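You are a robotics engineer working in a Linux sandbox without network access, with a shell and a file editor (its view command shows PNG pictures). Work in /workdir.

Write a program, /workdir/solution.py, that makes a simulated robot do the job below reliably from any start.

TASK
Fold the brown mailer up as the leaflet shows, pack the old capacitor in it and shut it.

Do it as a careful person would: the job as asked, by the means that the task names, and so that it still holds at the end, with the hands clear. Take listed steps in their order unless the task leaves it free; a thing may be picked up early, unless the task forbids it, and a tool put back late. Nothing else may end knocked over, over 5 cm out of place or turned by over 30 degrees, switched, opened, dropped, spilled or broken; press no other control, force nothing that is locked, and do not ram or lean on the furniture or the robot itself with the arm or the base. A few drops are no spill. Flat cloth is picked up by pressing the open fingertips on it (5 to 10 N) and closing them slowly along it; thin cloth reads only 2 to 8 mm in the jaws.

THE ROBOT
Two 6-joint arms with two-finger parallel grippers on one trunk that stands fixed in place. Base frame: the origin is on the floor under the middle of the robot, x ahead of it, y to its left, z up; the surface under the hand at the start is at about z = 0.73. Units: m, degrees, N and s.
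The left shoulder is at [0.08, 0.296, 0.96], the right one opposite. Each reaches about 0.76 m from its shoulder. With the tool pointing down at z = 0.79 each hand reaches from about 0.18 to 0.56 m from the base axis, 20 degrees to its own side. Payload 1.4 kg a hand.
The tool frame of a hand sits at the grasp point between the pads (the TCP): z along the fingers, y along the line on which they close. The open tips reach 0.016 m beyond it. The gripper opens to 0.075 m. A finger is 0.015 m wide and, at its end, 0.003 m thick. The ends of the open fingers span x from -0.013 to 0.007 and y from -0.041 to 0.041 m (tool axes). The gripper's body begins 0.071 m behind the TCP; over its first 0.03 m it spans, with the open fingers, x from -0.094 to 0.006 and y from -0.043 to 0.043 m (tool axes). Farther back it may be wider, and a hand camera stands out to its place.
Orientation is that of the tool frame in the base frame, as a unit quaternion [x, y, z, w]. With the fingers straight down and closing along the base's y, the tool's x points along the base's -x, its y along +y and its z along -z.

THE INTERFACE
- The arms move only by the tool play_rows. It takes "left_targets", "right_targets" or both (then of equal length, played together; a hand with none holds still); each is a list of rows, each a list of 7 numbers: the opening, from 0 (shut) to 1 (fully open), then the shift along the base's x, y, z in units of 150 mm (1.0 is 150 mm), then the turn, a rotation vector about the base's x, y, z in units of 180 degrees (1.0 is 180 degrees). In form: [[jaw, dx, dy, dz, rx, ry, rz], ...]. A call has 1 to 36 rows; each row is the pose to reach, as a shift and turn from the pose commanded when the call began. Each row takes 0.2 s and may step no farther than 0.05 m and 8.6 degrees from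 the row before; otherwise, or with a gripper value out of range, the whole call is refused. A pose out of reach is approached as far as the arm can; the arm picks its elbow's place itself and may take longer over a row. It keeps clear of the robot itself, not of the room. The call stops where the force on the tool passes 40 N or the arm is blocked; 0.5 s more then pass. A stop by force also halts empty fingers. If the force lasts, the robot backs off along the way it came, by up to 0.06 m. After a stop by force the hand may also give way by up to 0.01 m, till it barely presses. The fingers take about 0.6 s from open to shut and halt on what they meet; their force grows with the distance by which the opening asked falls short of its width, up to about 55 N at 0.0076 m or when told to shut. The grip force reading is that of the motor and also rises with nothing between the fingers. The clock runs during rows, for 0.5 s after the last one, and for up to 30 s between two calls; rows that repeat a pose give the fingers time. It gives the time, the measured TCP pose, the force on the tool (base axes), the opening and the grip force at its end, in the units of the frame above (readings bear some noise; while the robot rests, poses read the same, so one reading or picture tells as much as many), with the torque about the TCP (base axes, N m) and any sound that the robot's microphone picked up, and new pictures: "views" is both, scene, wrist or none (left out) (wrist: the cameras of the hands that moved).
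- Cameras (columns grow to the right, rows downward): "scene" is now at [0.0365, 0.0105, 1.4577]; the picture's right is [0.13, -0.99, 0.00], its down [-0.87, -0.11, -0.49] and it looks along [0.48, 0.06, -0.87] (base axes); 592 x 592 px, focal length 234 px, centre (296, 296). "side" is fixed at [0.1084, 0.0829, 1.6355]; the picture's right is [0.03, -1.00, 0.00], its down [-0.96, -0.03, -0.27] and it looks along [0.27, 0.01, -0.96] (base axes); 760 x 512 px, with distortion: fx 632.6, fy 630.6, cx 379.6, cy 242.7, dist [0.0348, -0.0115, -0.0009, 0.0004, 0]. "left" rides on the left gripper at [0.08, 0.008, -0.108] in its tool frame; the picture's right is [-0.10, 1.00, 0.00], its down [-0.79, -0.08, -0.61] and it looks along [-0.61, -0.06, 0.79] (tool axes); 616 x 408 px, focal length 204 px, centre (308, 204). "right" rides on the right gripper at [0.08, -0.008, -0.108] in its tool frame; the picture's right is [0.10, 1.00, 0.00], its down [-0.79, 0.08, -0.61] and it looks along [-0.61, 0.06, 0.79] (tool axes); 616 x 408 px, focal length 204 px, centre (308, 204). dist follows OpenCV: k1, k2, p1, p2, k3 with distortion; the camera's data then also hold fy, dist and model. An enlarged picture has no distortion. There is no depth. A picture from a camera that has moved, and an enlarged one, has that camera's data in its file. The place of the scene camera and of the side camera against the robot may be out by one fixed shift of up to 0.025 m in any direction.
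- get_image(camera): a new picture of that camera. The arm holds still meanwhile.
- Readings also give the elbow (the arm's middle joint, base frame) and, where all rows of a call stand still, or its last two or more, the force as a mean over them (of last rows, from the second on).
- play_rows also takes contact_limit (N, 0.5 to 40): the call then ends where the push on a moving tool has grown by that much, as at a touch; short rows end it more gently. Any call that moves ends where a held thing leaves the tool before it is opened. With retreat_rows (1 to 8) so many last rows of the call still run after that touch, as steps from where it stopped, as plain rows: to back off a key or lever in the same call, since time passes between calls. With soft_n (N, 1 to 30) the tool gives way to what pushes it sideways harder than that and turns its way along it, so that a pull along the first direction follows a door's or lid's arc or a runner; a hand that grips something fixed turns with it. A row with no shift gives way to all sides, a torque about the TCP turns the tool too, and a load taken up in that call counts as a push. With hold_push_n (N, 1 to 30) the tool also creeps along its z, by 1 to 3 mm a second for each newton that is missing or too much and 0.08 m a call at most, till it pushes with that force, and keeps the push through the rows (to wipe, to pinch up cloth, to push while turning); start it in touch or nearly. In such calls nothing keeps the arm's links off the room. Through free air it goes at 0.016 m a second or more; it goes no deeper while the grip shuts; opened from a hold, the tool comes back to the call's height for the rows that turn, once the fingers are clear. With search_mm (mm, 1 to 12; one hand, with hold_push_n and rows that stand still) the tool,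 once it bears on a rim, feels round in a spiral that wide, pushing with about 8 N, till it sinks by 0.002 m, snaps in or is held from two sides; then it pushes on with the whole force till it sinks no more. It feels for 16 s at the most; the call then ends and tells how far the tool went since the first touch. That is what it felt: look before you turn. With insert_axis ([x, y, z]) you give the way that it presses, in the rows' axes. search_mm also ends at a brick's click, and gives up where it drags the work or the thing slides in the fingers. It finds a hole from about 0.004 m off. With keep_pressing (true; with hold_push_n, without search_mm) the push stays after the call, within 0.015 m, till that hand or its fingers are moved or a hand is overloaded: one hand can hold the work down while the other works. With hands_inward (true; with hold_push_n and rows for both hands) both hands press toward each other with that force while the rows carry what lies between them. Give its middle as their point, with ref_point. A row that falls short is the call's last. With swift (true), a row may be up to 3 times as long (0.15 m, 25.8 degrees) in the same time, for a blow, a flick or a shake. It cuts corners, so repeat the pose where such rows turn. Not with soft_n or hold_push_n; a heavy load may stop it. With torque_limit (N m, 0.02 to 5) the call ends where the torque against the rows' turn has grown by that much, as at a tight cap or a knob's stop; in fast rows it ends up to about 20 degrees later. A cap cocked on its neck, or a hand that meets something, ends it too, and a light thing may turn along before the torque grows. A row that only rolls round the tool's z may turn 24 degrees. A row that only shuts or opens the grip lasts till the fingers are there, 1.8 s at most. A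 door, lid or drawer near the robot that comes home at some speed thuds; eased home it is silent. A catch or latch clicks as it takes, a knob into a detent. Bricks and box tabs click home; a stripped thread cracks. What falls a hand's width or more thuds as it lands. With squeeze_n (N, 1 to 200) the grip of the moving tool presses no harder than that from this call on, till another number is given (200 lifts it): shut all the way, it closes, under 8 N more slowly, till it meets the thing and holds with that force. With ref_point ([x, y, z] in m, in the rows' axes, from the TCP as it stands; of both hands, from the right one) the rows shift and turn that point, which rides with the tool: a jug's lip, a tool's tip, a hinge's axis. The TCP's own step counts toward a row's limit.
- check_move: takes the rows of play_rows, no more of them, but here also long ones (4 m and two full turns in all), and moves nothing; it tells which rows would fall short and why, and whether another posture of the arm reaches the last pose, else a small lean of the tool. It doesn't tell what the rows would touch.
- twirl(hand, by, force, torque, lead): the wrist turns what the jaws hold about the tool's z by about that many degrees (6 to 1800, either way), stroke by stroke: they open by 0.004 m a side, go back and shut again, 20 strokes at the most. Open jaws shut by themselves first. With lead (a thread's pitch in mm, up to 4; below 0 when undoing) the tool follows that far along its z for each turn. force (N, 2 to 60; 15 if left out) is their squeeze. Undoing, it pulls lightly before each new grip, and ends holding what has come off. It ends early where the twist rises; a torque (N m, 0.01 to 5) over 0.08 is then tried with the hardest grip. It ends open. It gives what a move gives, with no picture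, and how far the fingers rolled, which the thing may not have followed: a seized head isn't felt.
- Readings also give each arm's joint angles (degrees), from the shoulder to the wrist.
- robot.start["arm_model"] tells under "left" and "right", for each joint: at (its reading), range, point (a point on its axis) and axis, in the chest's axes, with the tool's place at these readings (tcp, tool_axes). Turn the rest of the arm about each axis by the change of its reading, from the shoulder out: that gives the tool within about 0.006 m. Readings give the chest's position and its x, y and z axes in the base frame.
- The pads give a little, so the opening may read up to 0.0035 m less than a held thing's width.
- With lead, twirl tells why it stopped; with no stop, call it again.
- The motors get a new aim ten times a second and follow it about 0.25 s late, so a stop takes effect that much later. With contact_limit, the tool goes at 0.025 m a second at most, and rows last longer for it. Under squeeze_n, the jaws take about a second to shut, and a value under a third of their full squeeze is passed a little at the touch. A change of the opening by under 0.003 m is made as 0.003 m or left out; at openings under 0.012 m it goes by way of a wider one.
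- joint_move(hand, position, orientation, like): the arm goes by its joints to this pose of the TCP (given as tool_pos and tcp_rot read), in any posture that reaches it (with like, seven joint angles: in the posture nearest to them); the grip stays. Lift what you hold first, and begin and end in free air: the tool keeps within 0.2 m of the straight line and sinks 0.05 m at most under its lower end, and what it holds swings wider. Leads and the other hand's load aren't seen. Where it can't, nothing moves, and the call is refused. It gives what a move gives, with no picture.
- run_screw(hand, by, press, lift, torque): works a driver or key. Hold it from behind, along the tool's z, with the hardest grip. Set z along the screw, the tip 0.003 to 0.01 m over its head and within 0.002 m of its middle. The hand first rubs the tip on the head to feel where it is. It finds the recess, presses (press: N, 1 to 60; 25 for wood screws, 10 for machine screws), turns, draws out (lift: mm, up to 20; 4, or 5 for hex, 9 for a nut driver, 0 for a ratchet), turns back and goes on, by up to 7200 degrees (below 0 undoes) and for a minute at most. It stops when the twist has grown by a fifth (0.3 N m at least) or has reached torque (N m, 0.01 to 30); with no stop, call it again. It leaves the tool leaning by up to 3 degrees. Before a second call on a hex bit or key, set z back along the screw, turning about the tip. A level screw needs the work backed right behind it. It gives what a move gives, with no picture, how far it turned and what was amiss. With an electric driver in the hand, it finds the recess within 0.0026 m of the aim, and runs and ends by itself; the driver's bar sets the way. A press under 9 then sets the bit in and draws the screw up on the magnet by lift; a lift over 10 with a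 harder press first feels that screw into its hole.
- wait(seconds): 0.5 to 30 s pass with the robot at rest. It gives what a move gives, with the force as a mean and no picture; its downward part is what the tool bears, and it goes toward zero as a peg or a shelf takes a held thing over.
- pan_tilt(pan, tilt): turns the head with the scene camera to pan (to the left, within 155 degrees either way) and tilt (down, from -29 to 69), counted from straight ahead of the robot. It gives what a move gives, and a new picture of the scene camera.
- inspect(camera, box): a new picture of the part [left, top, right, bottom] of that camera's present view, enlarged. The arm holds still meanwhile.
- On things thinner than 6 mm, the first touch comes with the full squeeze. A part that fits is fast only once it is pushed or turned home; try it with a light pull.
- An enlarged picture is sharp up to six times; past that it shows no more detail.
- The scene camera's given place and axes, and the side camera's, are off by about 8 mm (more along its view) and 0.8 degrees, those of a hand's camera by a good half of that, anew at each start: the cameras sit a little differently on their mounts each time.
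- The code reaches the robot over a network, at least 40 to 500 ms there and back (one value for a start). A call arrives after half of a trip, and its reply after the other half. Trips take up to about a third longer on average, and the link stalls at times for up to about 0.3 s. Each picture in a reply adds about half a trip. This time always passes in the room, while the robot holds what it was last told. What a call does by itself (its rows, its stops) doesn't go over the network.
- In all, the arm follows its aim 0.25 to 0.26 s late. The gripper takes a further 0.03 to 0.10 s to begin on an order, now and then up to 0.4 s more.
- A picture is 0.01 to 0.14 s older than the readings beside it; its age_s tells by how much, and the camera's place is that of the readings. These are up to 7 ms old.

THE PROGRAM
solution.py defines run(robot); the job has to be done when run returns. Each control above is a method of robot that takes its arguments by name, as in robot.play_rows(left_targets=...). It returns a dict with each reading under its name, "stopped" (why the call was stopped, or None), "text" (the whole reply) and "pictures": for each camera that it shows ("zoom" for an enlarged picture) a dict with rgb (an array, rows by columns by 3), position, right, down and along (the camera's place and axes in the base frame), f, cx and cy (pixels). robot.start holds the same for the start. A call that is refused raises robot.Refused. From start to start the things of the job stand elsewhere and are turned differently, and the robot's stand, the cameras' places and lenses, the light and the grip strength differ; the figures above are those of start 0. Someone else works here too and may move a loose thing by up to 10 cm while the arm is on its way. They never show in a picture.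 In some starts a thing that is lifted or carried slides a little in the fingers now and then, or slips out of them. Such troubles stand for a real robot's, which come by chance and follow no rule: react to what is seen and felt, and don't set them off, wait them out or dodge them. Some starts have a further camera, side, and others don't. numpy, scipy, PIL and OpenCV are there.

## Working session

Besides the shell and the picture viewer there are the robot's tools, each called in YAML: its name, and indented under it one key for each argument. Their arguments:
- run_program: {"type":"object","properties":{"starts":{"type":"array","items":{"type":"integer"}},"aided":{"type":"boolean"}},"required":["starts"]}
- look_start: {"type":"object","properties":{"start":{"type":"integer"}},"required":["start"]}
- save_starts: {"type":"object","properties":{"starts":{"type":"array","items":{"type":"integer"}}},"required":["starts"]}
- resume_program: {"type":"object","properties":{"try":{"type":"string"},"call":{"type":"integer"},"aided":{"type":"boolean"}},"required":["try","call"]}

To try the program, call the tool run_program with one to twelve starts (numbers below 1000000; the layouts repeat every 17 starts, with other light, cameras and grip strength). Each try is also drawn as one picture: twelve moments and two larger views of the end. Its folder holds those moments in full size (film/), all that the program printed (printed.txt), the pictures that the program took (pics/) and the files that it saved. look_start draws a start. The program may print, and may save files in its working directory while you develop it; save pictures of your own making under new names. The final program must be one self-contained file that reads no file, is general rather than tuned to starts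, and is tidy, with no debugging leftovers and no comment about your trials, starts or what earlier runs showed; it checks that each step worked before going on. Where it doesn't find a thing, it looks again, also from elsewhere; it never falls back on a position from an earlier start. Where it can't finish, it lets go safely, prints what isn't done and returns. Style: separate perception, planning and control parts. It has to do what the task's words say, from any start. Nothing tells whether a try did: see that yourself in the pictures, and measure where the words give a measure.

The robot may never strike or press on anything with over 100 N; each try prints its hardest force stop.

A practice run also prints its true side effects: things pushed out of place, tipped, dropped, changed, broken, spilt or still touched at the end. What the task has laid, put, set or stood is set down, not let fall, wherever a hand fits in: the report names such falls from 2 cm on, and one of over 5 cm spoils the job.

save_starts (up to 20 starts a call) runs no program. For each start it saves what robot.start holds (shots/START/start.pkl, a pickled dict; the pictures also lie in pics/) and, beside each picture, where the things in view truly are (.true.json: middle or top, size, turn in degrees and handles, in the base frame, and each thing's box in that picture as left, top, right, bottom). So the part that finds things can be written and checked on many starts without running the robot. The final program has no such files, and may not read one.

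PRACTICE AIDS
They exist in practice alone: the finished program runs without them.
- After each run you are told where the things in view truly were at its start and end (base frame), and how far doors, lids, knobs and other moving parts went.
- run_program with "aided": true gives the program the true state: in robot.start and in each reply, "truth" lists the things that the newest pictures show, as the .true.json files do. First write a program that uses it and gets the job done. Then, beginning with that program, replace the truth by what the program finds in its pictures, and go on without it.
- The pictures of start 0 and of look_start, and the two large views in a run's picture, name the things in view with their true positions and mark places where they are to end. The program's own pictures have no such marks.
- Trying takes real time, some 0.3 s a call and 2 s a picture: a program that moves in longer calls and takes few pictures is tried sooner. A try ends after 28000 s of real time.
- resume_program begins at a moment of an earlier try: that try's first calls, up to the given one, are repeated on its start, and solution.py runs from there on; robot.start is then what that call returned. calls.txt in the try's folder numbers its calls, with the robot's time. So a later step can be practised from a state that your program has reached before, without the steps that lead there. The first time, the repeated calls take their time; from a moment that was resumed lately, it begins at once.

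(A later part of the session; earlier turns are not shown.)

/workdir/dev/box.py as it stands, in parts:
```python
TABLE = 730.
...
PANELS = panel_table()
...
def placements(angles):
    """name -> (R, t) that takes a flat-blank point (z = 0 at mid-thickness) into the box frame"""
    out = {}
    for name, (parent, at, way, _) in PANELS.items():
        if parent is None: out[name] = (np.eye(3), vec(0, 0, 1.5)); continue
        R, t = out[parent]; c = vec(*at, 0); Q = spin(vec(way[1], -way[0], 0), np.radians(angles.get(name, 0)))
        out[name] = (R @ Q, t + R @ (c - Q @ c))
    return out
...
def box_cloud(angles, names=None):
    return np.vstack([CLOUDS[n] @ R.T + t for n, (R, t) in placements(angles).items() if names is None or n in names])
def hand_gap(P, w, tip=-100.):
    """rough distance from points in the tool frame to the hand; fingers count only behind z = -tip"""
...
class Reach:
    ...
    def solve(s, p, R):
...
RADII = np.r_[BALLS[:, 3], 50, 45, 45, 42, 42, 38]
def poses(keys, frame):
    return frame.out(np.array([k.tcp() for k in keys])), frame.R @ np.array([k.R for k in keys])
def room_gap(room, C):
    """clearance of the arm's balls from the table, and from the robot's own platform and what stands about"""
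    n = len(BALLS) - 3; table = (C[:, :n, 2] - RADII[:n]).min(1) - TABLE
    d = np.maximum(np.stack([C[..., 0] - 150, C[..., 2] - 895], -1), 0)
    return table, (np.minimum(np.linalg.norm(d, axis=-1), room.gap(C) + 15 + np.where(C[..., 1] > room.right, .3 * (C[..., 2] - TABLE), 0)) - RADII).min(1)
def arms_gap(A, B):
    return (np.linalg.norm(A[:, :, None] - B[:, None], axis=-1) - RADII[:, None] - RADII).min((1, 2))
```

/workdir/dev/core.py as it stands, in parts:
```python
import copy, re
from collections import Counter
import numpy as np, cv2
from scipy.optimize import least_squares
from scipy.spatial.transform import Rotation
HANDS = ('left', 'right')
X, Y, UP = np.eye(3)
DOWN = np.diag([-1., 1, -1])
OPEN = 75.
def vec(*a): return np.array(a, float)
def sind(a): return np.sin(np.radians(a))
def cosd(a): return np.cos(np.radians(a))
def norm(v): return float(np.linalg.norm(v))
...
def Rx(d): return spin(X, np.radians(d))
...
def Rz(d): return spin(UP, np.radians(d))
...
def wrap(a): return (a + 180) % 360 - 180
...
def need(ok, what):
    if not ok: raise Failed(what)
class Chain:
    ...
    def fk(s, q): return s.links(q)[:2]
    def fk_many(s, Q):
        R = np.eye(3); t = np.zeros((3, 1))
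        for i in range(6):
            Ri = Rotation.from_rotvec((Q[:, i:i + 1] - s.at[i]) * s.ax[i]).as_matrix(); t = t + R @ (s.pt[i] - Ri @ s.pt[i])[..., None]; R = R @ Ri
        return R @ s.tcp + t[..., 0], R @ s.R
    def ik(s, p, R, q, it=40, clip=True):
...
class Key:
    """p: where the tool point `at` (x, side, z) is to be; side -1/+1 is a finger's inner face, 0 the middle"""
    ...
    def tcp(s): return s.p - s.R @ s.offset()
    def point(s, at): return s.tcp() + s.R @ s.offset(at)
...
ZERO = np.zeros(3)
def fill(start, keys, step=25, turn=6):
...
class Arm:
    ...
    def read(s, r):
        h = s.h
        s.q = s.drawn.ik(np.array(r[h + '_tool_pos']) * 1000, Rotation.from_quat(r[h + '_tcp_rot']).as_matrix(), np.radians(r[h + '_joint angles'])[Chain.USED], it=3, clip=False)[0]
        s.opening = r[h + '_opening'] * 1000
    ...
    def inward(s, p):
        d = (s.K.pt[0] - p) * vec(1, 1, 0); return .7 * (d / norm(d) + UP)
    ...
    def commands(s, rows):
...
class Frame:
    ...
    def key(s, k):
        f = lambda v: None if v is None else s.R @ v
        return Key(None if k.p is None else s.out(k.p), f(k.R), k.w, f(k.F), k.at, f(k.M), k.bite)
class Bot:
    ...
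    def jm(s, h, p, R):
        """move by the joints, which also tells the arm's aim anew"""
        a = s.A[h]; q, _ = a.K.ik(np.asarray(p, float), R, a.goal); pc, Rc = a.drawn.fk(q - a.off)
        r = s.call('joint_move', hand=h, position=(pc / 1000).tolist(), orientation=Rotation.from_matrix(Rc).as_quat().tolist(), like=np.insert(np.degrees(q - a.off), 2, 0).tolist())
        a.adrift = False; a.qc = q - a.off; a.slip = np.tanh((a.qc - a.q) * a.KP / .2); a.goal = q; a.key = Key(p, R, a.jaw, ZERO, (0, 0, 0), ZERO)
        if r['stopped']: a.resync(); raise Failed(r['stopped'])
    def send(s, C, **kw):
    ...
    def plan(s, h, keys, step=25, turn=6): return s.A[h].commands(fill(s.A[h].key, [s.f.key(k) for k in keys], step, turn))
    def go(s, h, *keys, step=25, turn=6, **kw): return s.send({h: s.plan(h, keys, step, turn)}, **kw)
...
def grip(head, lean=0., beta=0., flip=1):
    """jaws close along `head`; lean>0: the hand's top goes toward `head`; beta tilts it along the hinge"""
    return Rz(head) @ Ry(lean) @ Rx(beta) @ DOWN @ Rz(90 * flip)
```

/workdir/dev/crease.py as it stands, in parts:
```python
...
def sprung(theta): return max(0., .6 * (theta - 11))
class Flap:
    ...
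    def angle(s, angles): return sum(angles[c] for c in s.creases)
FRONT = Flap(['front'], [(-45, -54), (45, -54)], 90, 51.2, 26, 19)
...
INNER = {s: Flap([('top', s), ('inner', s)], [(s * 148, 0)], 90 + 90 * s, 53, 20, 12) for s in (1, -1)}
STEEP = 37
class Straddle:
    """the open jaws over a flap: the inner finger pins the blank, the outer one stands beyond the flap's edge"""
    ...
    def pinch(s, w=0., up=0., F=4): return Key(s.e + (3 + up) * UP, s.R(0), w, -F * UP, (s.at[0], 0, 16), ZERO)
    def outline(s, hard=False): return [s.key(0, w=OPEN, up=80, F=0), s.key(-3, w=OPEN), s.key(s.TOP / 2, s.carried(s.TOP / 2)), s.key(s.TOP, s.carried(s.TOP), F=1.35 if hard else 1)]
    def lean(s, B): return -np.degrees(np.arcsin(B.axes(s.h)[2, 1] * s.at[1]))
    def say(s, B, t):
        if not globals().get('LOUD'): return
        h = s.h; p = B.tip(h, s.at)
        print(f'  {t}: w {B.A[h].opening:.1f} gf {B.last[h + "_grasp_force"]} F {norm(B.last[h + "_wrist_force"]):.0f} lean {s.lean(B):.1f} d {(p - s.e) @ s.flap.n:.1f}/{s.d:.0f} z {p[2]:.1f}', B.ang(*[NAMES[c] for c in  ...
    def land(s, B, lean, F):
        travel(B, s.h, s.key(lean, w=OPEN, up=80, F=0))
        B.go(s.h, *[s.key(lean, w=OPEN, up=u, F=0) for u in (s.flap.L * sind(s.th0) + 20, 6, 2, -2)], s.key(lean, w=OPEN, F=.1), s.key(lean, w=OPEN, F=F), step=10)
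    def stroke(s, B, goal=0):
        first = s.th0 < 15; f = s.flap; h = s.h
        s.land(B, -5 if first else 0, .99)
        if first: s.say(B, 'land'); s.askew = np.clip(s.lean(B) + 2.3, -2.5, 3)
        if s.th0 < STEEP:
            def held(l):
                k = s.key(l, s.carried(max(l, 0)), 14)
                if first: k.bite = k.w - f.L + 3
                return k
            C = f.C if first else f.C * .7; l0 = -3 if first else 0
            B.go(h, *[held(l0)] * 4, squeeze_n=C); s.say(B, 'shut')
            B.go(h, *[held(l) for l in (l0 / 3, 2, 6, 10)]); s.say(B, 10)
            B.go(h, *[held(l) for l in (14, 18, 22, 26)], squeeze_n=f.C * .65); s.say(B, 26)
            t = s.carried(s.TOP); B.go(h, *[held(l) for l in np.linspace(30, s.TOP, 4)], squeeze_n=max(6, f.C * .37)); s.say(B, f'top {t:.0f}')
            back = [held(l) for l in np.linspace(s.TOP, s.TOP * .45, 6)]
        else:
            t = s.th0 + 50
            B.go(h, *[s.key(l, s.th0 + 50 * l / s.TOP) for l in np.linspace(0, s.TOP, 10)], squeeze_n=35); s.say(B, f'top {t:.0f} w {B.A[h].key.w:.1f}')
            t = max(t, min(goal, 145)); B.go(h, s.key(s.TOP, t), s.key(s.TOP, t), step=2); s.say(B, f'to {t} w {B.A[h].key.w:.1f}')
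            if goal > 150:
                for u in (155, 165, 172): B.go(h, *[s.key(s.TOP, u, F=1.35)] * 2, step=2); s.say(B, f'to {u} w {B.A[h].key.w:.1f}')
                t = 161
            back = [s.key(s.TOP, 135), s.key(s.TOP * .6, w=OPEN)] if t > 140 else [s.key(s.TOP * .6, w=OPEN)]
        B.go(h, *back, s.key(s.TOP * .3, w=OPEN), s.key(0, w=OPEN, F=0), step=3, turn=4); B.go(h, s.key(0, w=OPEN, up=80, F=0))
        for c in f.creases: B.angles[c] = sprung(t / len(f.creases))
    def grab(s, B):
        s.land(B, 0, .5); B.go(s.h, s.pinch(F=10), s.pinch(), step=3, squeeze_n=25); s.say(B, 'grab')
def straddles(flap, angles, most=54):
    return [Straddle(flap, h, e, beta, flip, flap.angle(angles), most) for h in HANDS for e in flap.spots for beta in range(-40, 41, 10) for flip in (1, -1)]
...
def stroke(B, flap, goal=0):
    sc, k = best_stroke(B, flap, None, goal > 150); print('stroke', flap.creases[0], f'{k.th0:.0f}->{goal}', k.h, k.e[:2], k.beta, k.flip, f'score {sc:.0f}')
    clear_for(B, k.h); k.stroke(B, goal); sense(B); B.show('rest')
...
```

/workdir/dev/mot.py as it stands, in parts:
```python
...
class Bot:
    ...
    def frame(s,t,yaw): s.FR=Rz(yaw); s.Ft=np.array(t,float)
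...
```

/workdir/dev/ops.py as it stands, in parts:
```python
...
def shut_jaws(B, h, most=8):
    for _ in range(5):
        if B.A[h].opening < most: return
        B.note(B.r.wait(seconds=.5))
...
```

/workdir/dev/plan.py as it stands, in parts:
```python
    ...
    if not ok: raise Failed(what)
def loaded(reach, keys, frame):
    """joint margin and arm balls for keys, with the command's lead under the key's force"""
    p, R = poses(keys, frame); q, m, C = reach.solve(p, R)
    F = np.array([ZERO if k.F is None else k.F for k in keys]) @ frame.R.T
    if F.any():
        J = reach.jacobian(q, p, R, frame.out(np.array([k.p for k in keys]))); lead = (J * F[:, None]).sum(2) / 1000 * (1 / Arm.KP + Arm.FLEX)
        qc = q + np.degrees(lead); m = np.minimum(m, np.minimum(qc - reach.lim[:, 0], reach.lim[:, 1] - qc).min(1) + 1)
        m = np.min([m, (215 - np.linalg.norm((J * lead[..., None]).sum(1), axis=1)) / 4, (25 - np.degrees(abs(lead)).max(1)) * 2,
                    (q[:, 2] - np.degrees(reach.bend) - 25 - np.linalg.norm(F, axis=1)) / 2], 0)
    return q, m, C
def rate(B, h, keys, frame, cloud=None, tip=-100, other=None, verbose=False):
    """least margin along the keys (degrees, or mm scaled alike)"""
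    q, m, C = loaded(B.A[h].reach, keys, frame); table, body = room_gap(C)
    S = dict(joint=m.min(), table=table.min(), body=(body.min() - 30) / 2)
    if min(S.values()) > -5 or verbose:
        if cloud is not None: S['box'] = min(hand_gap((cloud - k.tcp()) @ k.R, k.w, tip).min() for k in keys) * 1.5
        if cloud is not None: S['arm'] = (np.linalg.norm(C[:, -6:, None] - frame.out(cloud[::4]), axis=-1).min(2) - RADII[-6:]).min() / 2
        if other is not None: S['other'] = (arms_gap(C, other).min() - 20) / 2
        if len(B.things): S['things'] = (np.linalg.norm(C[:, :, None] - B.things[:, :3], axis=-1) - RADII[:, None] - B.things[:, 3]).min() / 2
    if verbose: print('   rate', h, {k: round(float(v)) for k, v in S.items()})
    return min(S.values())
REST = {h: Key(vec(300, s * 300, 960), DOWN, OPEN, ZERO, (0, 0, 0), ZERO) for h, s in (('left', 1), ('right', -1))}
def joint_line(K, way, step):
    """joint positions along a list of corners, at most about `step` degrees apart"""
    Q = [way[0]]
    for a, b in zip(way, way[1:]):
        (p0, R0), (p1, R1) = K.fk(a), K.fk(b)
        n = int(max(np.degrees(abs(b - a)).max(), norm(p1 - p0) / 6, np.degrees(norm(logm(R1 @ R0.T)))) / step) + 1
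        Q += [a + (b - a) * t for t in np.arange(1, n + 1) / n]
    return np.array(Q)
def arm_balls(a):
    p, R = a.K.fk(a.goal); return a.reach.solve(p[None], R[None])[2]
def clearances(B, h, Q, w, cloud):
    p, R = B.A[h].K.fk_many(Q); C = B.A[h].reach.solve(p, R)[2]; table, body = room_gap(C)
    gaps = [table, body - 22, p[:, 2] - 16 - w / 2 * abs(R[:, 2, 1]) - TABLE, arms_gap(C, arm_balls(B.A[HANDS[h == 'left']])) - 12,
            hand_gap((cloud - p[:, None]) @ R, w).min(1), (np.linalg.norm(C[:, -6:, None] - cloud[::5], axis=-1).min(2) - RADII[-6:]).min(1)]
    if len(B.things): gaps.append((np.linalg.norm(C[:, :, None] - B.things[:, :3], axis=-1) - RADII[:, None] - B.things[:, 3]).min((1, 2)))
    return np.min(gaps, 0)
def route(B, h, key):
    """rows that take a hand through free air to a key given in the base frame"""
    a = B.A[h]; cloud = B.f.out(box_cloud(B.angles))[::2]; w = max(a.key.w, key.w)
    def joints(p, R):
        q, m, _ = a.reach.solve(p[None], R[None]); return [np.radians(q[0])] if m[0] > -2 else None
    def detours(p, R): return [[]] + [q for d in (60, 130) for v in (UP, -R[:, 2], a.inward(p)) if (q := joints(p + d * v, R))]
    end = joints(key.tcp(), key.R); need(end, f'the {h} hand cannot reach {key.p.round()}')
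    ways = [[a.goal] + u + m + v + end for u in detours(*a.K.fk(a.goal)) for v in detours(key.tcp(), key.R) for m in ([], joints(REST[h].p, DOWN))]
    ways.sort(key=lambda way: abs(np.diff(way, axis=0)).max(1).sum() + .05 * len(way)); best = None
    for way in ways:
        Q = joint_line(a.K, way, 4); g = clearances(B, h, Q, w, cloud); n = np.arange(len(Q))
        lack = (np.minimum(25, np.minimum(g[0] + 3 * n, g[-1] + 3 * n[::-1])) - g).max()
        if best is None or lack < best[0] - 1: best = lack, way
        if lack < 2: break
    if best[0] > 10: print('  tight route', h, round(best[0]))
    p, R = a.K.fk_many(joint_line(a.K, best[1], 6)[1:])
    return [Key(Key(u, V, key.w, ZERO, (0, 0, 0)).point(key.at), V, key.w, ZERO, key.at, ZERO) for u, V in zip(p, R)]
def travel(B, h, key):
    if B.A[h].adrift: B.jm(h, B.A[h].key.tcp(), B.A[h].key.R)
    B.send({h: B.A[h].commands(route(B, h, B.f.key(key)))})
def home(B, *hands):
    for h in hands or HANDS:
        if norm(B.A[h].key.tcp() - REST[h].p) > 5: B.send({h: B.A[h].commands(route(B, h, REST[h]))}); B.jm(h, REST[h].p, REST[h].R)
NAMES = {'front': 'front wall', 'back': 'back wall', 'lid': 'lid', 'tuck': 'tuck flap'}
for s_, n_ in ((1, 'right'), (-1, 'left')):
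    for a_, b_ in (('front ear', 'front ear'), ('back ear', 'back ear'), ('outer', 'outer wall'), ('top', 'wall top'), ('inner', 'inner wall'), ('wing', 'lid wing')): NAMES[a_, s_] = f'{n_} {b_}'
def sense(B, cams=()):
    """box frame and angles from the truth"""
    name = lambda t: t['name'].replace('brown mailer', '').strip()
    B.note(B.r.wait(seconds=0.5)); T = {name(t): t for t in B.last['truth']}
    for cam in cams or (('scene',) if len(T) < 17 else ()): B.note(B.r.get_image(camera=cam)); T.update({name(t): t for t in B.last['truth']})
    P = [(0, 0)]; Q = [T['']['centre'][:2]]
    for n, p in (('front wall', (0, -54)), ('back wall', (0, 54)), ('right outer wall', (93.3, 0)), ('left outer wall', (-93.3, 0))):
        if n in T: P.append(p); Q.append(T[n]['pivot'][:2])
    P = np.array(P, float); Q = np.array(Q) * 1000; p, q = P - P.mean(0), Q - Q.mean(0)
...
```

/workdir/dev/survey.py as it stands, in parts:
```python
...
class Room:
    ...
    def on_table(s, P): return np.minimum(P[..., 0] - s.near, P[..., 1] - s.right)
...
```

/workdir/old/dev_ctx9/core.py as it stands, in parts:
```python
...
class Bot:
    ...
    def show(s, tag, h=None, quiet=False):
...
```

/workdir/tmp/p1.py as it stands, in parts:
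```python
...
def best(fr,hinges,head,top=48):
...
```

View /workdir/tmp/a.png

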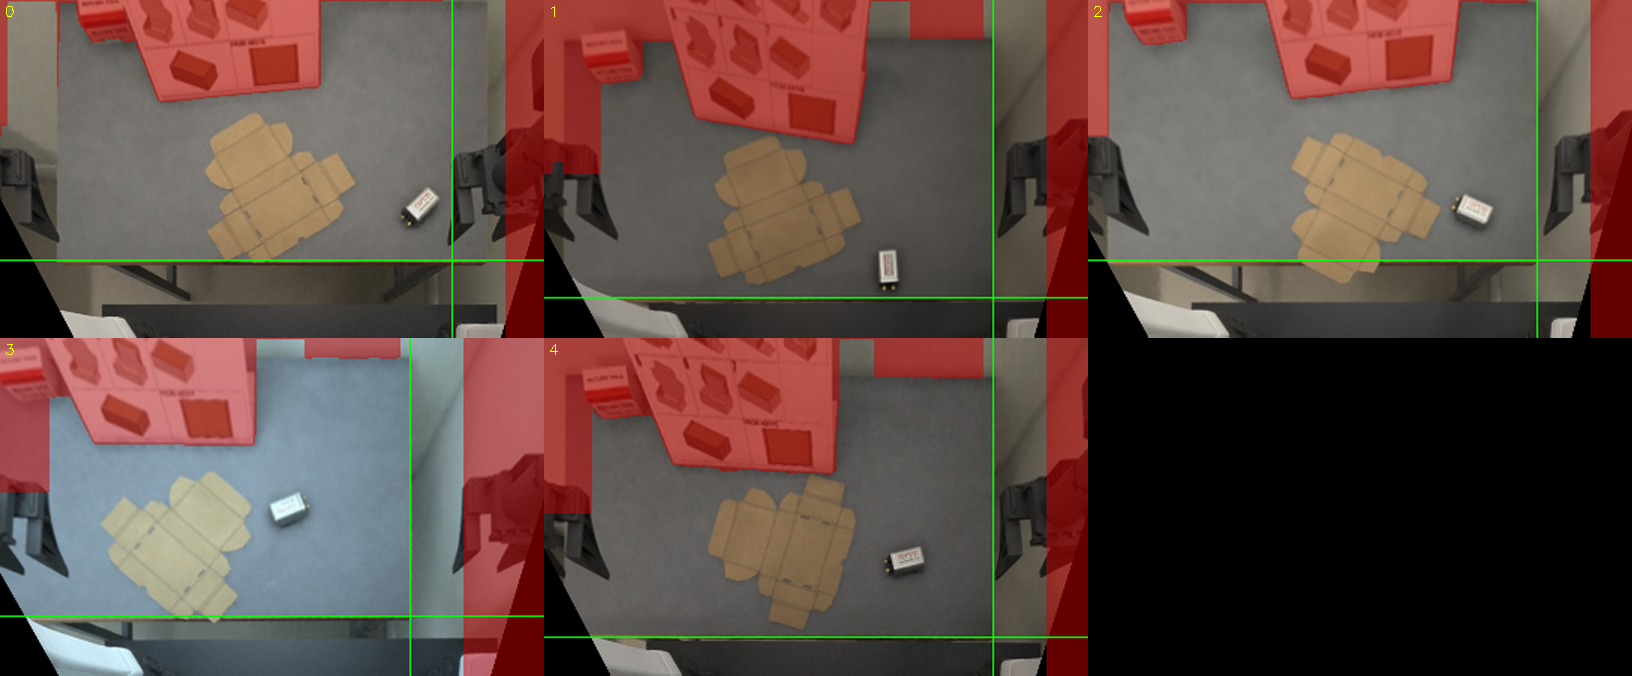

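```bash
cd /workdir && df -h . | tail -1 && python3 - <<'E'
s=open('dev/plan.py').read()
head=s[s.index("def loaded("):s.index("def rate(")]
line=s[s.index("def joint_line("):s.index("def clearances(")]
open('dev/plan.py','w').write(head+'''CAN = np.array([(x, y, z) for x in np.linspace(-56, 56, 9) for y, z in ((-26, 8), (-24, 28), (0, 32), (24, 28), (26, 8))])
def clutter(B):
    """points on the capacitor, while it lies about"""
    return B.can.out(CAN) if B.can else np.zeros((0, 3))
def rate(B, h, keys, frame, cloud=None, tip=-100, things=None):
    """least margin along the keys (degrees, or mm scaled alike)"""
    q, m, C = loaded(B.A[h].reach, keys, frame); table, body = room_gap(B.room, C); least = min(m.min(), table.min(), (body.min() - 30) / 2)
    if least < -5: return least
    p, R = poses(keys, frame); w = np.array([k.w for k in keys])[:, None]
    if things is not None and len(things): least = min(least, hand_gap((things - p[:, None]) @ R, w).min() - 6)
    if cloud is None: return least
    cloud = frame.out(cloud); arm = np.linalg.norm(C[:, -6:, None] - cloud[::4], axis=-1).min(2) - RADII[-6:]
    return min(least, hand_gap((cloud - p[:, None]) @ R, w, tip).min() * 1.5, arm.min() / 2)
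def free_key(p, R, w): return Key(p, R, w, ZERO, (0, 0, 0), ZERO)
SIDES = {'left': 1, 'right': -1}
ASIDE = {'left': free_key(vec(250, 450, 1000), DOWN, 14.), 'right': free_key(vec(260, -320, 1030), DOWN @ Rz(25), 14.)}
'''+line+'''def clearances(B, h, Q, w, cloud):
    p, R = B.A[h].K.fk_many(Q); _, m, C = B.A[h].reach.solve(p, R); table, body = room_gap(B.room, C)
    return np.min([table, body - 22, 2 * m + 20, p[:, 2] - 16 - w / 2 * abs(R[:, 2, 1]) - TABLE, arms_gap(C, arm_balls(B.A[HANDS[h == 'left']])) - 12,
            hand_gap((cloud - p[:, None]) @ R, w).min(1), (np.linalg.norm(C[:, -6:, None] - cloud[::5], axis=-1).min(2) - RADII[-6:]).min(1)], 0)
def route(B, h, key):
    """rows that take a hand through free air to a key given in the base frame"""
    a = B.A[h]; cloud = np.vstack([B.f.out(box_cloud(B.angles))[::2], clutter(B)]); w = max(a.key.w, key.w)
    def joints(p, R):
        q, m, _ = a.reach.solve(p[None], R[None]); return [np.radians(q[0])] if m[0] > -4 else None
    def detours(p, R): return [[]] + [q for d in (60, 130) for v in (UP, -R[:, 2], a.inward(p)) if (q := joints(p + d * v, R))]
    end = joints(key.tcp(), key.R); need(end, f'the {h} hand cannot reach {key.p.round()}'); end = [a.K.ik(key.tcp(), key.R, end[0], clip=False)[0]]
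    ways = [[a.goal] + u + m + v + end for u in detours(*a.K.fk(a.goal)) for v in detours(key.tcp(), key.R) for m in ([], joints(vec(330, 260 * SIDES[h], 970), DOWN))]
    ways.sort(key=lambda way: abs(np.diff(way, axis=0)).max(1).sum() + .05 * len(way)); best = None
    for way in ways:
        Q = joint_line(a.K, way, 4); g = clearances(B, h, Q, w, cloud); n = np.arange(len(Q))
        lack = (np.minimum(25, np.minimum(g[0] + 3 * n, g[-1] + 3 * n[::-1])) - g).max()
        if best is None or lack < best[0] - 1: best = lack, way
        if lack < 2: break
    if best[0] > 10: debug('  tight route', h, round(best[0]))
    p, R = a.K.fk_many(joint_line(a.K, best[1], 7)[1:])
    return [Key(free_key(u, V, key.w).point(key.at), V, key.w, ZERO, key.at, ZERO) for u, V in zip(p, R)]
def move(B, h, key):
    """take a hand through free air to a key given in the base frame"""
    a = B.A[h]
    if a.adrift: B.jm(h, a.key.tcp(), a.key.R)
    if norm(a.key.tcp() - key.tcp()) + 100 * norm(a.key.R - key.R) + abs(a.key.w - key.w) > 1: B.send({h: a.commands(route(B, h, key))})
def travel(B, h, key): move(B, h, B.f.key(key))
def behind_hand(eye, P, w):
    """whether the hand hides points (tool frame) from its camera at eye"""
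    d = P - eye; t = (6 - eye[0]) / np.minimum(d[..., 0], -1e-6); y, z = abs(eye[1] + t * d[..., 1]), eye[2] + t * d[..., 2]
    return (z < 21) & (y < w / 2 + 6 + .5 * (21 - z)) & (t < 1)
def vantages(B, h, low, high, sights):
    """hand poses between two corners (y counted to the hand's own side), with the share of the sights that its camera sees"""
    a = B.A[h]; rng = np.random.default_rng(0); n = 8000; p = rng.uniform(low, high, (n, 3)) * (1, SIDES[h], 1)
    R = (Rotation.from_rotvec(rng.uniform(-.9, .9, (n, 3)) * (1, 1, 0)) * Rotation.from_rotvec(rng.uniform(0, 2 * np.pi, (n, 1)) * UP)).as_matrix() @ DOWN
    q, m, C = a.reach.solve(p, R); table, body = room_gap(B.room, C); eyes = p + R @ a.eye - sights.mean(0)
    ok = (m > 10) & (table > 70) & (body > 45) & (eyes[:, 2] > .42 * np.linalg.norm(eyes, axis=1)); p, R, q, C = p[ok], R[ok], q[ok], C[ok]
    P = (sights - p[:, None]) @ R; d = (P - a.eye) @ a.eye_axes
    return p, R, q, C, ((abs(d[..., 0]) < 1.3 * d[..., 2]) & (abs(d[..., 1]) < .88 * d[..., 2]) & ~behind_hand(a.eye, P, 14)).mean(1)
def calibration_poses(B, h, count):
    """poses round the work area, as unlike as can be, from which the hand's camera sees the blank"""
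    p, R, q, C, seen = vantages(B, h, (260, -60, 860), (500, 300, 1000), B.f.out(box_cloud({})[::12]))
    seen[arms_gap(C, arm_balls(B.A[HANDS[h == 'left']])) < 60] = 0; good = np.flatnonzero(seen >= min(.85, np.sort(seen)[-80])); chosen = [good[np.argmax(seen[good])]]
    def apart(i, j): return np.linalg.norm((q[i][:, None] - q[j]) * (1, 1.5, 1, .7, .7, .4), axis=-1)
    while len(chosen) < count: chosen.append(good[apart(good, chosen).min(1).argmax()])
    def length(order): return abs(np.diff(q[list(order)], axis=0)).max(1).sum()
    return [free_key(p[i], R[i], 14.) for i in min(permutations(chosen), key=length)]
def lookout(B, h):
    """where a hand waits: beside the mailer, with its camera on it"""
    walls = B.angles['back'] > 45; made = B.lookouts.get(h)
    if made is None or norm(made[0] - B.f.t) > 50 or made[1] != walls:
        y = max(230, B.f.t[1] * SIDES[h] + 230); ring = np.array([(cosd(t), sind(t), 0) for t in range(0, 360, 15)])
        sights = B.f.t + np.vstack([ring * 60, ring * 170, ring * 120 + (50, 0, 190)] if walls else [ring * 120, ring * 190 + 50 * UP, ring * 250])
        p, R, q, C, seen = vantages(B, h, (260, y, 960), (400, y + 70, 1030), sights)
        i = np.argmax(seen - abs(q[:, 5]) / 3000 - abs((p + R @ B.A[h].eye)[:, 0] - 320) / 2000); B.lookouts[h] = B.f.t, walls, free_key(p[i], R[i], 14.)
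    return B.lookouts[h][2]
def home(B, *hands):
    for h in hands or HANDS: move(B, h, lookout(B, h))
def make_way(B, h, keys):
    """get the other hand out of the way of keys given in the base frame"""
    o = HANDS[h == 'left']; mine = B.A[h].reach.solve(*poses(keys, Frame()))[2]; waiting = B.A[o].reach.solve(*poses([lookout(B, o)], Frame()))[2]
    move(B, o, lookout(B, o) if arms_gap(mine, waiting).min() > 45 else ASIDE[o])
''')
s=open('dev/core.py').read()
s=s.replace("from collections import Counter\n","from collections import Counter\nfrom itertools import permutations, product\n")
open('dev/core.py','w').write(s)
s=open('dev/crease.py').read()
s=s[:s.index("def straddles(")]
a=s.index("    def say(");b=s.index("    def land(")
s=s[:a]+s[b:]
s=s.replace("s.say(B, ","say(s, B, ").replace("        for c in f.creases: B.angles[c] = sprung(t / len(f.creases))\n","        return sprung(t)\n")
s=s.replace("    def lean(s, B)","    def feet(s): return np.array([s.p, s.p - (OPEN + 3) * s.flap.n])\n    def lean(s, B)")
s+='''def straddles(flap, th0, most=54):
    return [Straddle(flap, h, e, beta, flip, th0, most) for h in HANDS for e in flap.spots for beta in range(-40, 41, 10) for flip in (1, -1)]
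def standing(angles, flap):
    """points of the raised panels other than the flap"""
    up = [n for n, (R, t) in placements(angles).items() if R[2, 2] < .99 and n not in flap.creases and PANELS[n][0] not in flap.creases]
    return box_cloud(angles, up) if up else None
def footing(B, k, frame): return B.room.on_table(frame.out(k.feet())).min() - 5
def best_stroke(B, flap, frame, hard=False, things=None):
    cloud = standing(B.angles, flap)
    return max(((min(rate(B, k.h, k.outline(hard), frame, cloud, things=things), footing(B, k, frame), 12) - abs(k.beta) / 15, k) for k in straddles(flap, flap.angle(B.angles))), key=lambda o: o[0])
def curl(B, flap, goal=0):
    score, k = best_stroke(B, flap, B.f, goal > 150, clutter(B)); debug('stroke', flap.creases[0], f'{k.th0:.0f}->{goal}', k.h, k.e[:2], k.beta, k.flip, f'score {score:.0f}')
    need(score > -4, 'no hand reaches a flap'); make_way(B, k.h, [B.f.key(key) for key in k.outline()]); B.loose = set(flap.creases); rest = k.stroke(B, goal)
    B.angles[flap.creases[-1]] = rest - sum(B.angles[c] for c in flap.creases[:-1])
'''
open('dev/crease.py','w').write(s)
E
cat > dev/slide.py <<'E'
HANDLES = (FRONT, INNER[1], INNER[-1])
def ways_between(a, b):
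    """(cost, frames) for some ways to slide the mailer from frame a to b"""
    short = wrap(b.yaw - a.yaw); out = []
    for turn, back, aside, early in product((short, short - np.copysign(360, short)), (0, 45, 90, 135), (0, -70, 70), (0, 1, -1)):
        if abs(turn) > 240: continue
        u = np.linspace(0, 1, 4 * int(max(abs(turn) / 28, norm(b.t - a.t) / 90) + 1) + 1); bulge = np.sin(np.pi * u)
        frames = [Frame(a.t + (b.t - a.t) * v + vec(-back, aside, 0) * w, a.yaw + turn * (v + early * w / np.pi)) for v, w in zip(u, bulge)]
        out.append((abs(turn) / 60 + back / 60 + abs(aside) / 60 + abs(early) / 2, frames))
    return sorted(out, key=lambda o: o[0])
def outline(angles):
    P = box_cloud(angles); return P[np.unique((P[:, :2] // 14).astype(int), axis=0, return_index=True)[1]]
def leeway(B, frames, P, things):
    """least gap between the mailer's points P and all that stands about, along frames that may begin in a tight place"""
    Q = np.array([f.out(P) for f in frames]); gap = np.minimum(B.room.gap(Q), Q[..., 0] - 60).min(1)
    if len(things): gap = np.minimum(gap, np.linalg.norm(Q[:, ::2, None, :2] - things[::2, :2], axis=-1).min((1, 2)))
    gap = np.minimum(gap, B.room.on_table(np.array([f.t for f in frames])) - 20)
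    return (gap + np.maximum(0, 22 - gap[0]) * .7 ** np.arange(len(gap))).min()
def grips(B, flap): return straddles(flap, max(STEEP, flap.angle(B.angles)), 37)
def grip_margins(B, K, frames):
    """margin of each grip in each frame"""
    out = np.zeros((len(K), len(frames)))
    for h in HANDS:
        mine = [i for i, k in enumerate(K) if k.h == h]; keys = [K[i].pinch() for i in mine]; p, R = [np.concatenate(v) for v in zip(*[poses(keys, f) for f in frames])]
        _, m, C = B.A[h].reach.solve(p, R); table, body = room_gap(B.room, C)
        out[mine] = np.min([m - 4, table, (body - 30) / 2, B.room.on_table(p) + 25], 0).reshape(len(frames), -1).T
    return out
def plan_slide(B, start, goal, things):
    """(score, handle, frames of the first leg, all frames) of the best way to bring the mailer to the goal in one or two legs"""
    P = outline(B.angles); ways = [(cost + 2 * max(0, 22 - leeway(B, frames, P, things)), frames) for cost, frames in ways_between(start, goal)]; best = (-99, None, None, None)
    K = {flap: grips(B, flap) for flap in HANDLES}; clouds = {flap: standing(B.angles, flap) for flap in HANDLES}; known = {}
    def taking(flap, frame):
        """what each grip on the flap is worth where it is taken, the flap being curled first if need be"""
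        tag = flap, tuple(frame.t.round()), round(frame.yaw)
        if tag not in known:
            worth = np.array([min(rate(B, k.h, k.landing(), frame, clouds[flap], things=things), footing(B, k, frame)) for k in K[flap]]); cost = 0
            if flap.angle(B.angles) < STEEP: worth = np.minimum(worth, best_stroke(B, flap, frame, things=things)[0]); cost = 1 if flap is FRONT else 3
            known[tag] = worth, cost
        return known[tag]
    def leg(M, frames, i, j):
        out = []
        for flap in HANDLES:
            held = M[flap][:, i:j + 1].min(1)
            if held.max() > -3: worth, cost = taking(flap, frames[i]); out.append((min(np.minimum(held, worth).max(), 8) - cost, flap))
        return max(out, key=lambda o: o[0], default=(-50, None))
    for cost, frames in sorted(ways, key=lambda o: o[0])[:8]:
        M = {flap: grip_margins(B, K[flap], frames) for flap in HANDLES}; n = len(frames) - 1
        for split in (n, n // 2, n // 4, 3 * n // 4):
            if 8 - cost - 4 * (split < n) <= best[0]: continue
            score, flap = leg(M, frames, 0, split)
            if split < n and score - 4 - cost > best[0]: score = min(score, leg(M, frames, split, n)[0]) - 4
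            elif split < n: continue
            if score - cost > best[0]: best = score - cost, flap, frames[:split + 1], frames
    return best
def slide(B, flap, frames):
    """take the mailer by a curled flap and slide it along the frames"""
    K = grips(B, flap); cloud = standing(B.angles, flap); held = grip_margins(B, K, frames).min(1)
    def worth(i):
        k = K[i]; leaving = [k.pinch(60, up, 0) for up in (0, 80)]
        return min(held[i], rate(B, k.h, k.landing(), B.f, cloud, things=clutter(B)), footing(B, k, B.f), rate(B, k.h, leaving, frames[-1], cloud) + 3, 10) - abs(k.beta) / 15
    i = max(np.flatnonzero(held >= min(held.max(), -3)), key=worth); k = K[i]; h = k.h; debug('slide', flap.creases[0], h, k.e[:2], k.beta, k.flip, f'score {worth(i):.0f} to', frames[-1].t[:2].round(), round(frames[-1].yaw))
    keys = [f.key(k.pinch()) for f in frames]; make_way(B, h, keys); B.loose = set(flap.creases); k.grab(B)
    if 1 < B.A[h].opening < 9: B.send({h: B.A[h].commands(fill(B.A[h].key, keys, 20, 5))}); B.f = frames[-1]
    B.go(h, k.pinch(OPEN), k.pinch(OPEN, 0, 0), step=5); B.go(h, k.pinch(OPEN, 80, 0))
def stations(B):
    """where the side flaps are curled, the front and back walls raised, and all the rest done"""
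    room = B.room; y = max(0, room.right + 340); P = outline({})
    def settle(x, y, yaw, low):
        shifts = sorted(product(range(0, int(low - x) - 1, -15), (0, 25, -25, 50)), key=lambda d: norm(d)); frames = [Frame(vec(x + dx, y + dy, TABLE), yaw) for dx, dy in shifts]
        return max(frames, key=lambda f: min(28, room.gap(f.out(P)).min()))
    return settle(400, y, -90, max(310, room.near + 50)), settle(np.clip(room.near + 170, 390, 420), y + 50, -150, max(345, room.near + 80)), Frame(vec(420, 0, TABLE), -90)
E
cat > dev/can.py <<'E'
def can_key(can, tilt, w, up=0., force=0.):
    """the jaws across the capacitor; tilt is (lean, beta, flip)"""
    R = grip(90, *tilt); low = (finger_ends(w or 52) @ R.T)[:, 2].min()
    return can.key(Key(vec(0, 0, max(20, 4 - low) + up), R, w, force * UP, (0, 0, 0), ZERO))
def finger_ends(w): return np.array([(x, side * w / 2, 16) for x in (6, -7) for side in (1, -1)])
def can_tilts(leans=(0,)): return list(product(leans, range(-40, 41, 10), (1, -1)))
def awkwardness(tilt): return abs(tilt[0]) / 3 + abs(tilt[1]) / 15
def picking(B, tilt):
    raised = box_cloud(B.angles); raised = B.f.out(raised[raised[:, 2] > 6]); keys = [can_key(B.can, tilt, 70, up, force) for up, force in ((0, 0), (60, 3))]
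    return min(rate(B, 'right', keys, Frame(), raised if len(raised) else None), 10) - awkwardness(tilt)
def pick_up(B, tilt):
    """grip the capacitor, having looked at it again from just above"""
    h = 'right'; a = B.A[h]; make_way(B, h, [can_key(B.can, tilt, OPEN, 60)]); move(B, h, can_key(B.can, tilt, OPEN, 60))
    seen = can_from_hand(B); need(seen and norm(seen.t - B.can.t) < 12, 'the capacitor is not where it was'); turn = wrap(2 * (seen.yaw - B.can.yaw)) / 2
    need(abs(turn) < 12, 'the capacitor has been turned'); B.can = can = Frame(seen.t, B.can.yaw + turn); w = OPEN if tilt[0] == 0 else 68
    reach(B, h, can_key(can, tilt, w, 25)); B.settle(h); reach(B, h, can_key(can, tilt, w), step=10); reach(B, h, can_key(can, tilt, 0), squeeze_n=30); shut_jaws(B, h, 58)
    need(44 < a.opening < 58, 'the jaws missed the capacitor'); B.can = None; return can
def reach(B, h, *keys, step=25, **kw): return B.send({h: B.A[h].commands(fill(B.A[h].key, keys, step))}, **kw)
def still_held(B): need(B.A['right'].opening > 44, 'the capacitor slipped out of the jaws')
def parking(B, swept, hands):
    """(score, tilt, place) for moving the capacitor clear of the points swept by the mailer and of the right hand's keys; no tilt if it may stay"""
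    tree = cKDTree(swept[:, :2]); p, R = poses(hands, Frame()); w = np.array([k.w for k in hands])[:, None]
    def room(can):
        P = can.out(CAN); gap = min(tree.query(P[:, :2])[0].min() - 18, B.room.gap(P).min() - 15, B.room.on_table(P).min() - 4, B.room.on_table(can.t) - 32)
        return gap if gap < -10 else min(gap, hand_gap((P - p[:, None]) @ R, w).min() - 12)
    def handy(can, tilts): return max((min(rate(B, 'right', [can_key(can, t, 70, up, 3) for up in (0, 60)], Frame()), 10) - awkwardness(t), t) for t in tilts)
    if room(B.can) > 0 and handy(B.can, can_tilts())[0] > 4: return 10, None, B.can
    places = [Frame(vec(x, y, TABLE), yaw) for x in np.arange(max(230, B.room.near + 34), 620, 15) for y in np.arange(B.room.right + 34, -120, 15) for yaw in range(0, 180, 30)]
    places = sorted(((min(room(f), 20) / 2 - norm(f.t - B.can.t) / 60 - max(0, np.hypot(f.t[0] - 60, f.t[1] + 300) - 450) / 20, f) for f in places), key=lambda o: -o[0])[:25]
    picks = sorted(((picking(B, t), t) for t in can_tilts((0, -9, 9, -17, 17))), reverse=True)[:8]; best = (-99, None, None)
    for (worth, f), (pick, tilt), half in product(places, picks, (0, 180)):
        if worth + min(pick, 6) <= best[0]: continue
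        place = Frame(f.t, f.yaw + half); score = worth + min(pick, handy(place, [(0,) + tilt[1:]])[0], 6) - abs(wrap(place.yaw - B.can.yaw)) / 100
        if score > best[0]: best = score, tilt, place
    return best
def ferry(B, keys):
    """take the held capacitor by the joints' shortest way to each key in turn"""
    a = B.A['right']; Q = [a.goal] + [np.radians(a.reach.solve(k.tcp()[None], k.R[None])[0][0]) for k in keys]; p, R = a.K.fk_many(joint_line(a.K, Q, 5)[1:])
    p[:, 2] = np.maximum(p[:, 2], min(k.tcp()[2] for k in keys + [a.key])); B.send({'right': a.commands([Key(u, V, 0., 3 * UP, (0, 0, 0), ZERO) for u, V in zip(p, R)] + keys[-1:])}); still_held(B)
def park(B, tilt, place):
    h = 'right'; debug('park', tilt, place.t[:2], place.yaw); can = pick_up(B, tilt); level = (0,) + tilt[1:]; raised = box_cloud(B.angles)[:, 2].max(); up = 18 + min(raised, 50)
    reach(B, h, can_key(can, tilt, 0, up, 3)); ferry(B, [can_key(place, level, 0, up, 3)]); B.settle(h)
    reach(B, h, can_key(place, level, 0, 6, 3), *[can_key(place, level, 0, -2, -1)] * 2, step=10); reach(B, h, *[can_key(place, level, OPEN)] * 3, can_key(place, level, OPEN, 60)); B.can = place
def pack(B):
    h = 'right'; cloud = B.f.out(box_cloud(B.angles)); lean = Rx(9)
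    def inside(turn, tilt, w, up, force=0):
        return B.f.key(Key(vec(0, -2, 27) + up * (lean @ UP), lean @ grip(turn + 90, 0, *tilt[1:]), w, force * UP, (0, 0, 0), ZERO))
    def worth(o):
        turn, tilt = o; return min(picking(B, tilt), rate(B, h, [inside(turn, tilt, 62, up) for up in (0, 70)], Frame(), cloud) - awkwardness(tilt)) - abs(wrap(B.f.yaw + turn - B.can.yaw)) / 100
    turn, tilt = max(product((0, 180), can_tilts((0, -9, 9))), key=worth); debug('pack', turn, tilt, round(worth((turn, tilt)))); need(worth((turn, tilt)) > -6, 'the capacitor is out of reach')
    can = pick_up(B, tilt); reach(B, h, can_key(can, tilt, 0, 75, 3)); near = inside(turn, tilt, 0, 70, 3); near.p = near.p + B.f.R @ vec(60, -25, 0)
    ferry(B, [near, inside(turn, tilt, 0, 65, 3)]); B.settle(h); show(B, 'over', h)
    reach(B, h, *[inside(turn, tilt, 0, up, force) for up, force in ((12, 3), (2, 2), (-1, -1))], step=10); show(B, 'down', h)
    reach(B, h, *[inside(turn, tilt, 62, 0)] * 3, inside(turn, tilt, 62, 75), step=15); B.can = Frame(B.f.t + 3 * UP, B.f.yaw)
E
python3 - <<'E'
s=open('/workdir/dev/crease.py').read()
s=s.replace("    def feet(s)","    def landing(s): return [s.key(0, w=OPEN, up=80, F=0), s.key(0, w=OPEN, F=.5)]\n    def feet(s)")
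open('/workdir/dev/crease.py','w').write(s)
s=open('/workdir/dev/core.py').read()
s=s.replace("from scipy.spatial.transform","from scipy.spatial import cKDTree\nfrom scipy.spatial.transform")
open('/workdir/dev/core.py','w').write(s)
E
```

```text
/dev/vda        252G  2.3G   79G   3% /
```

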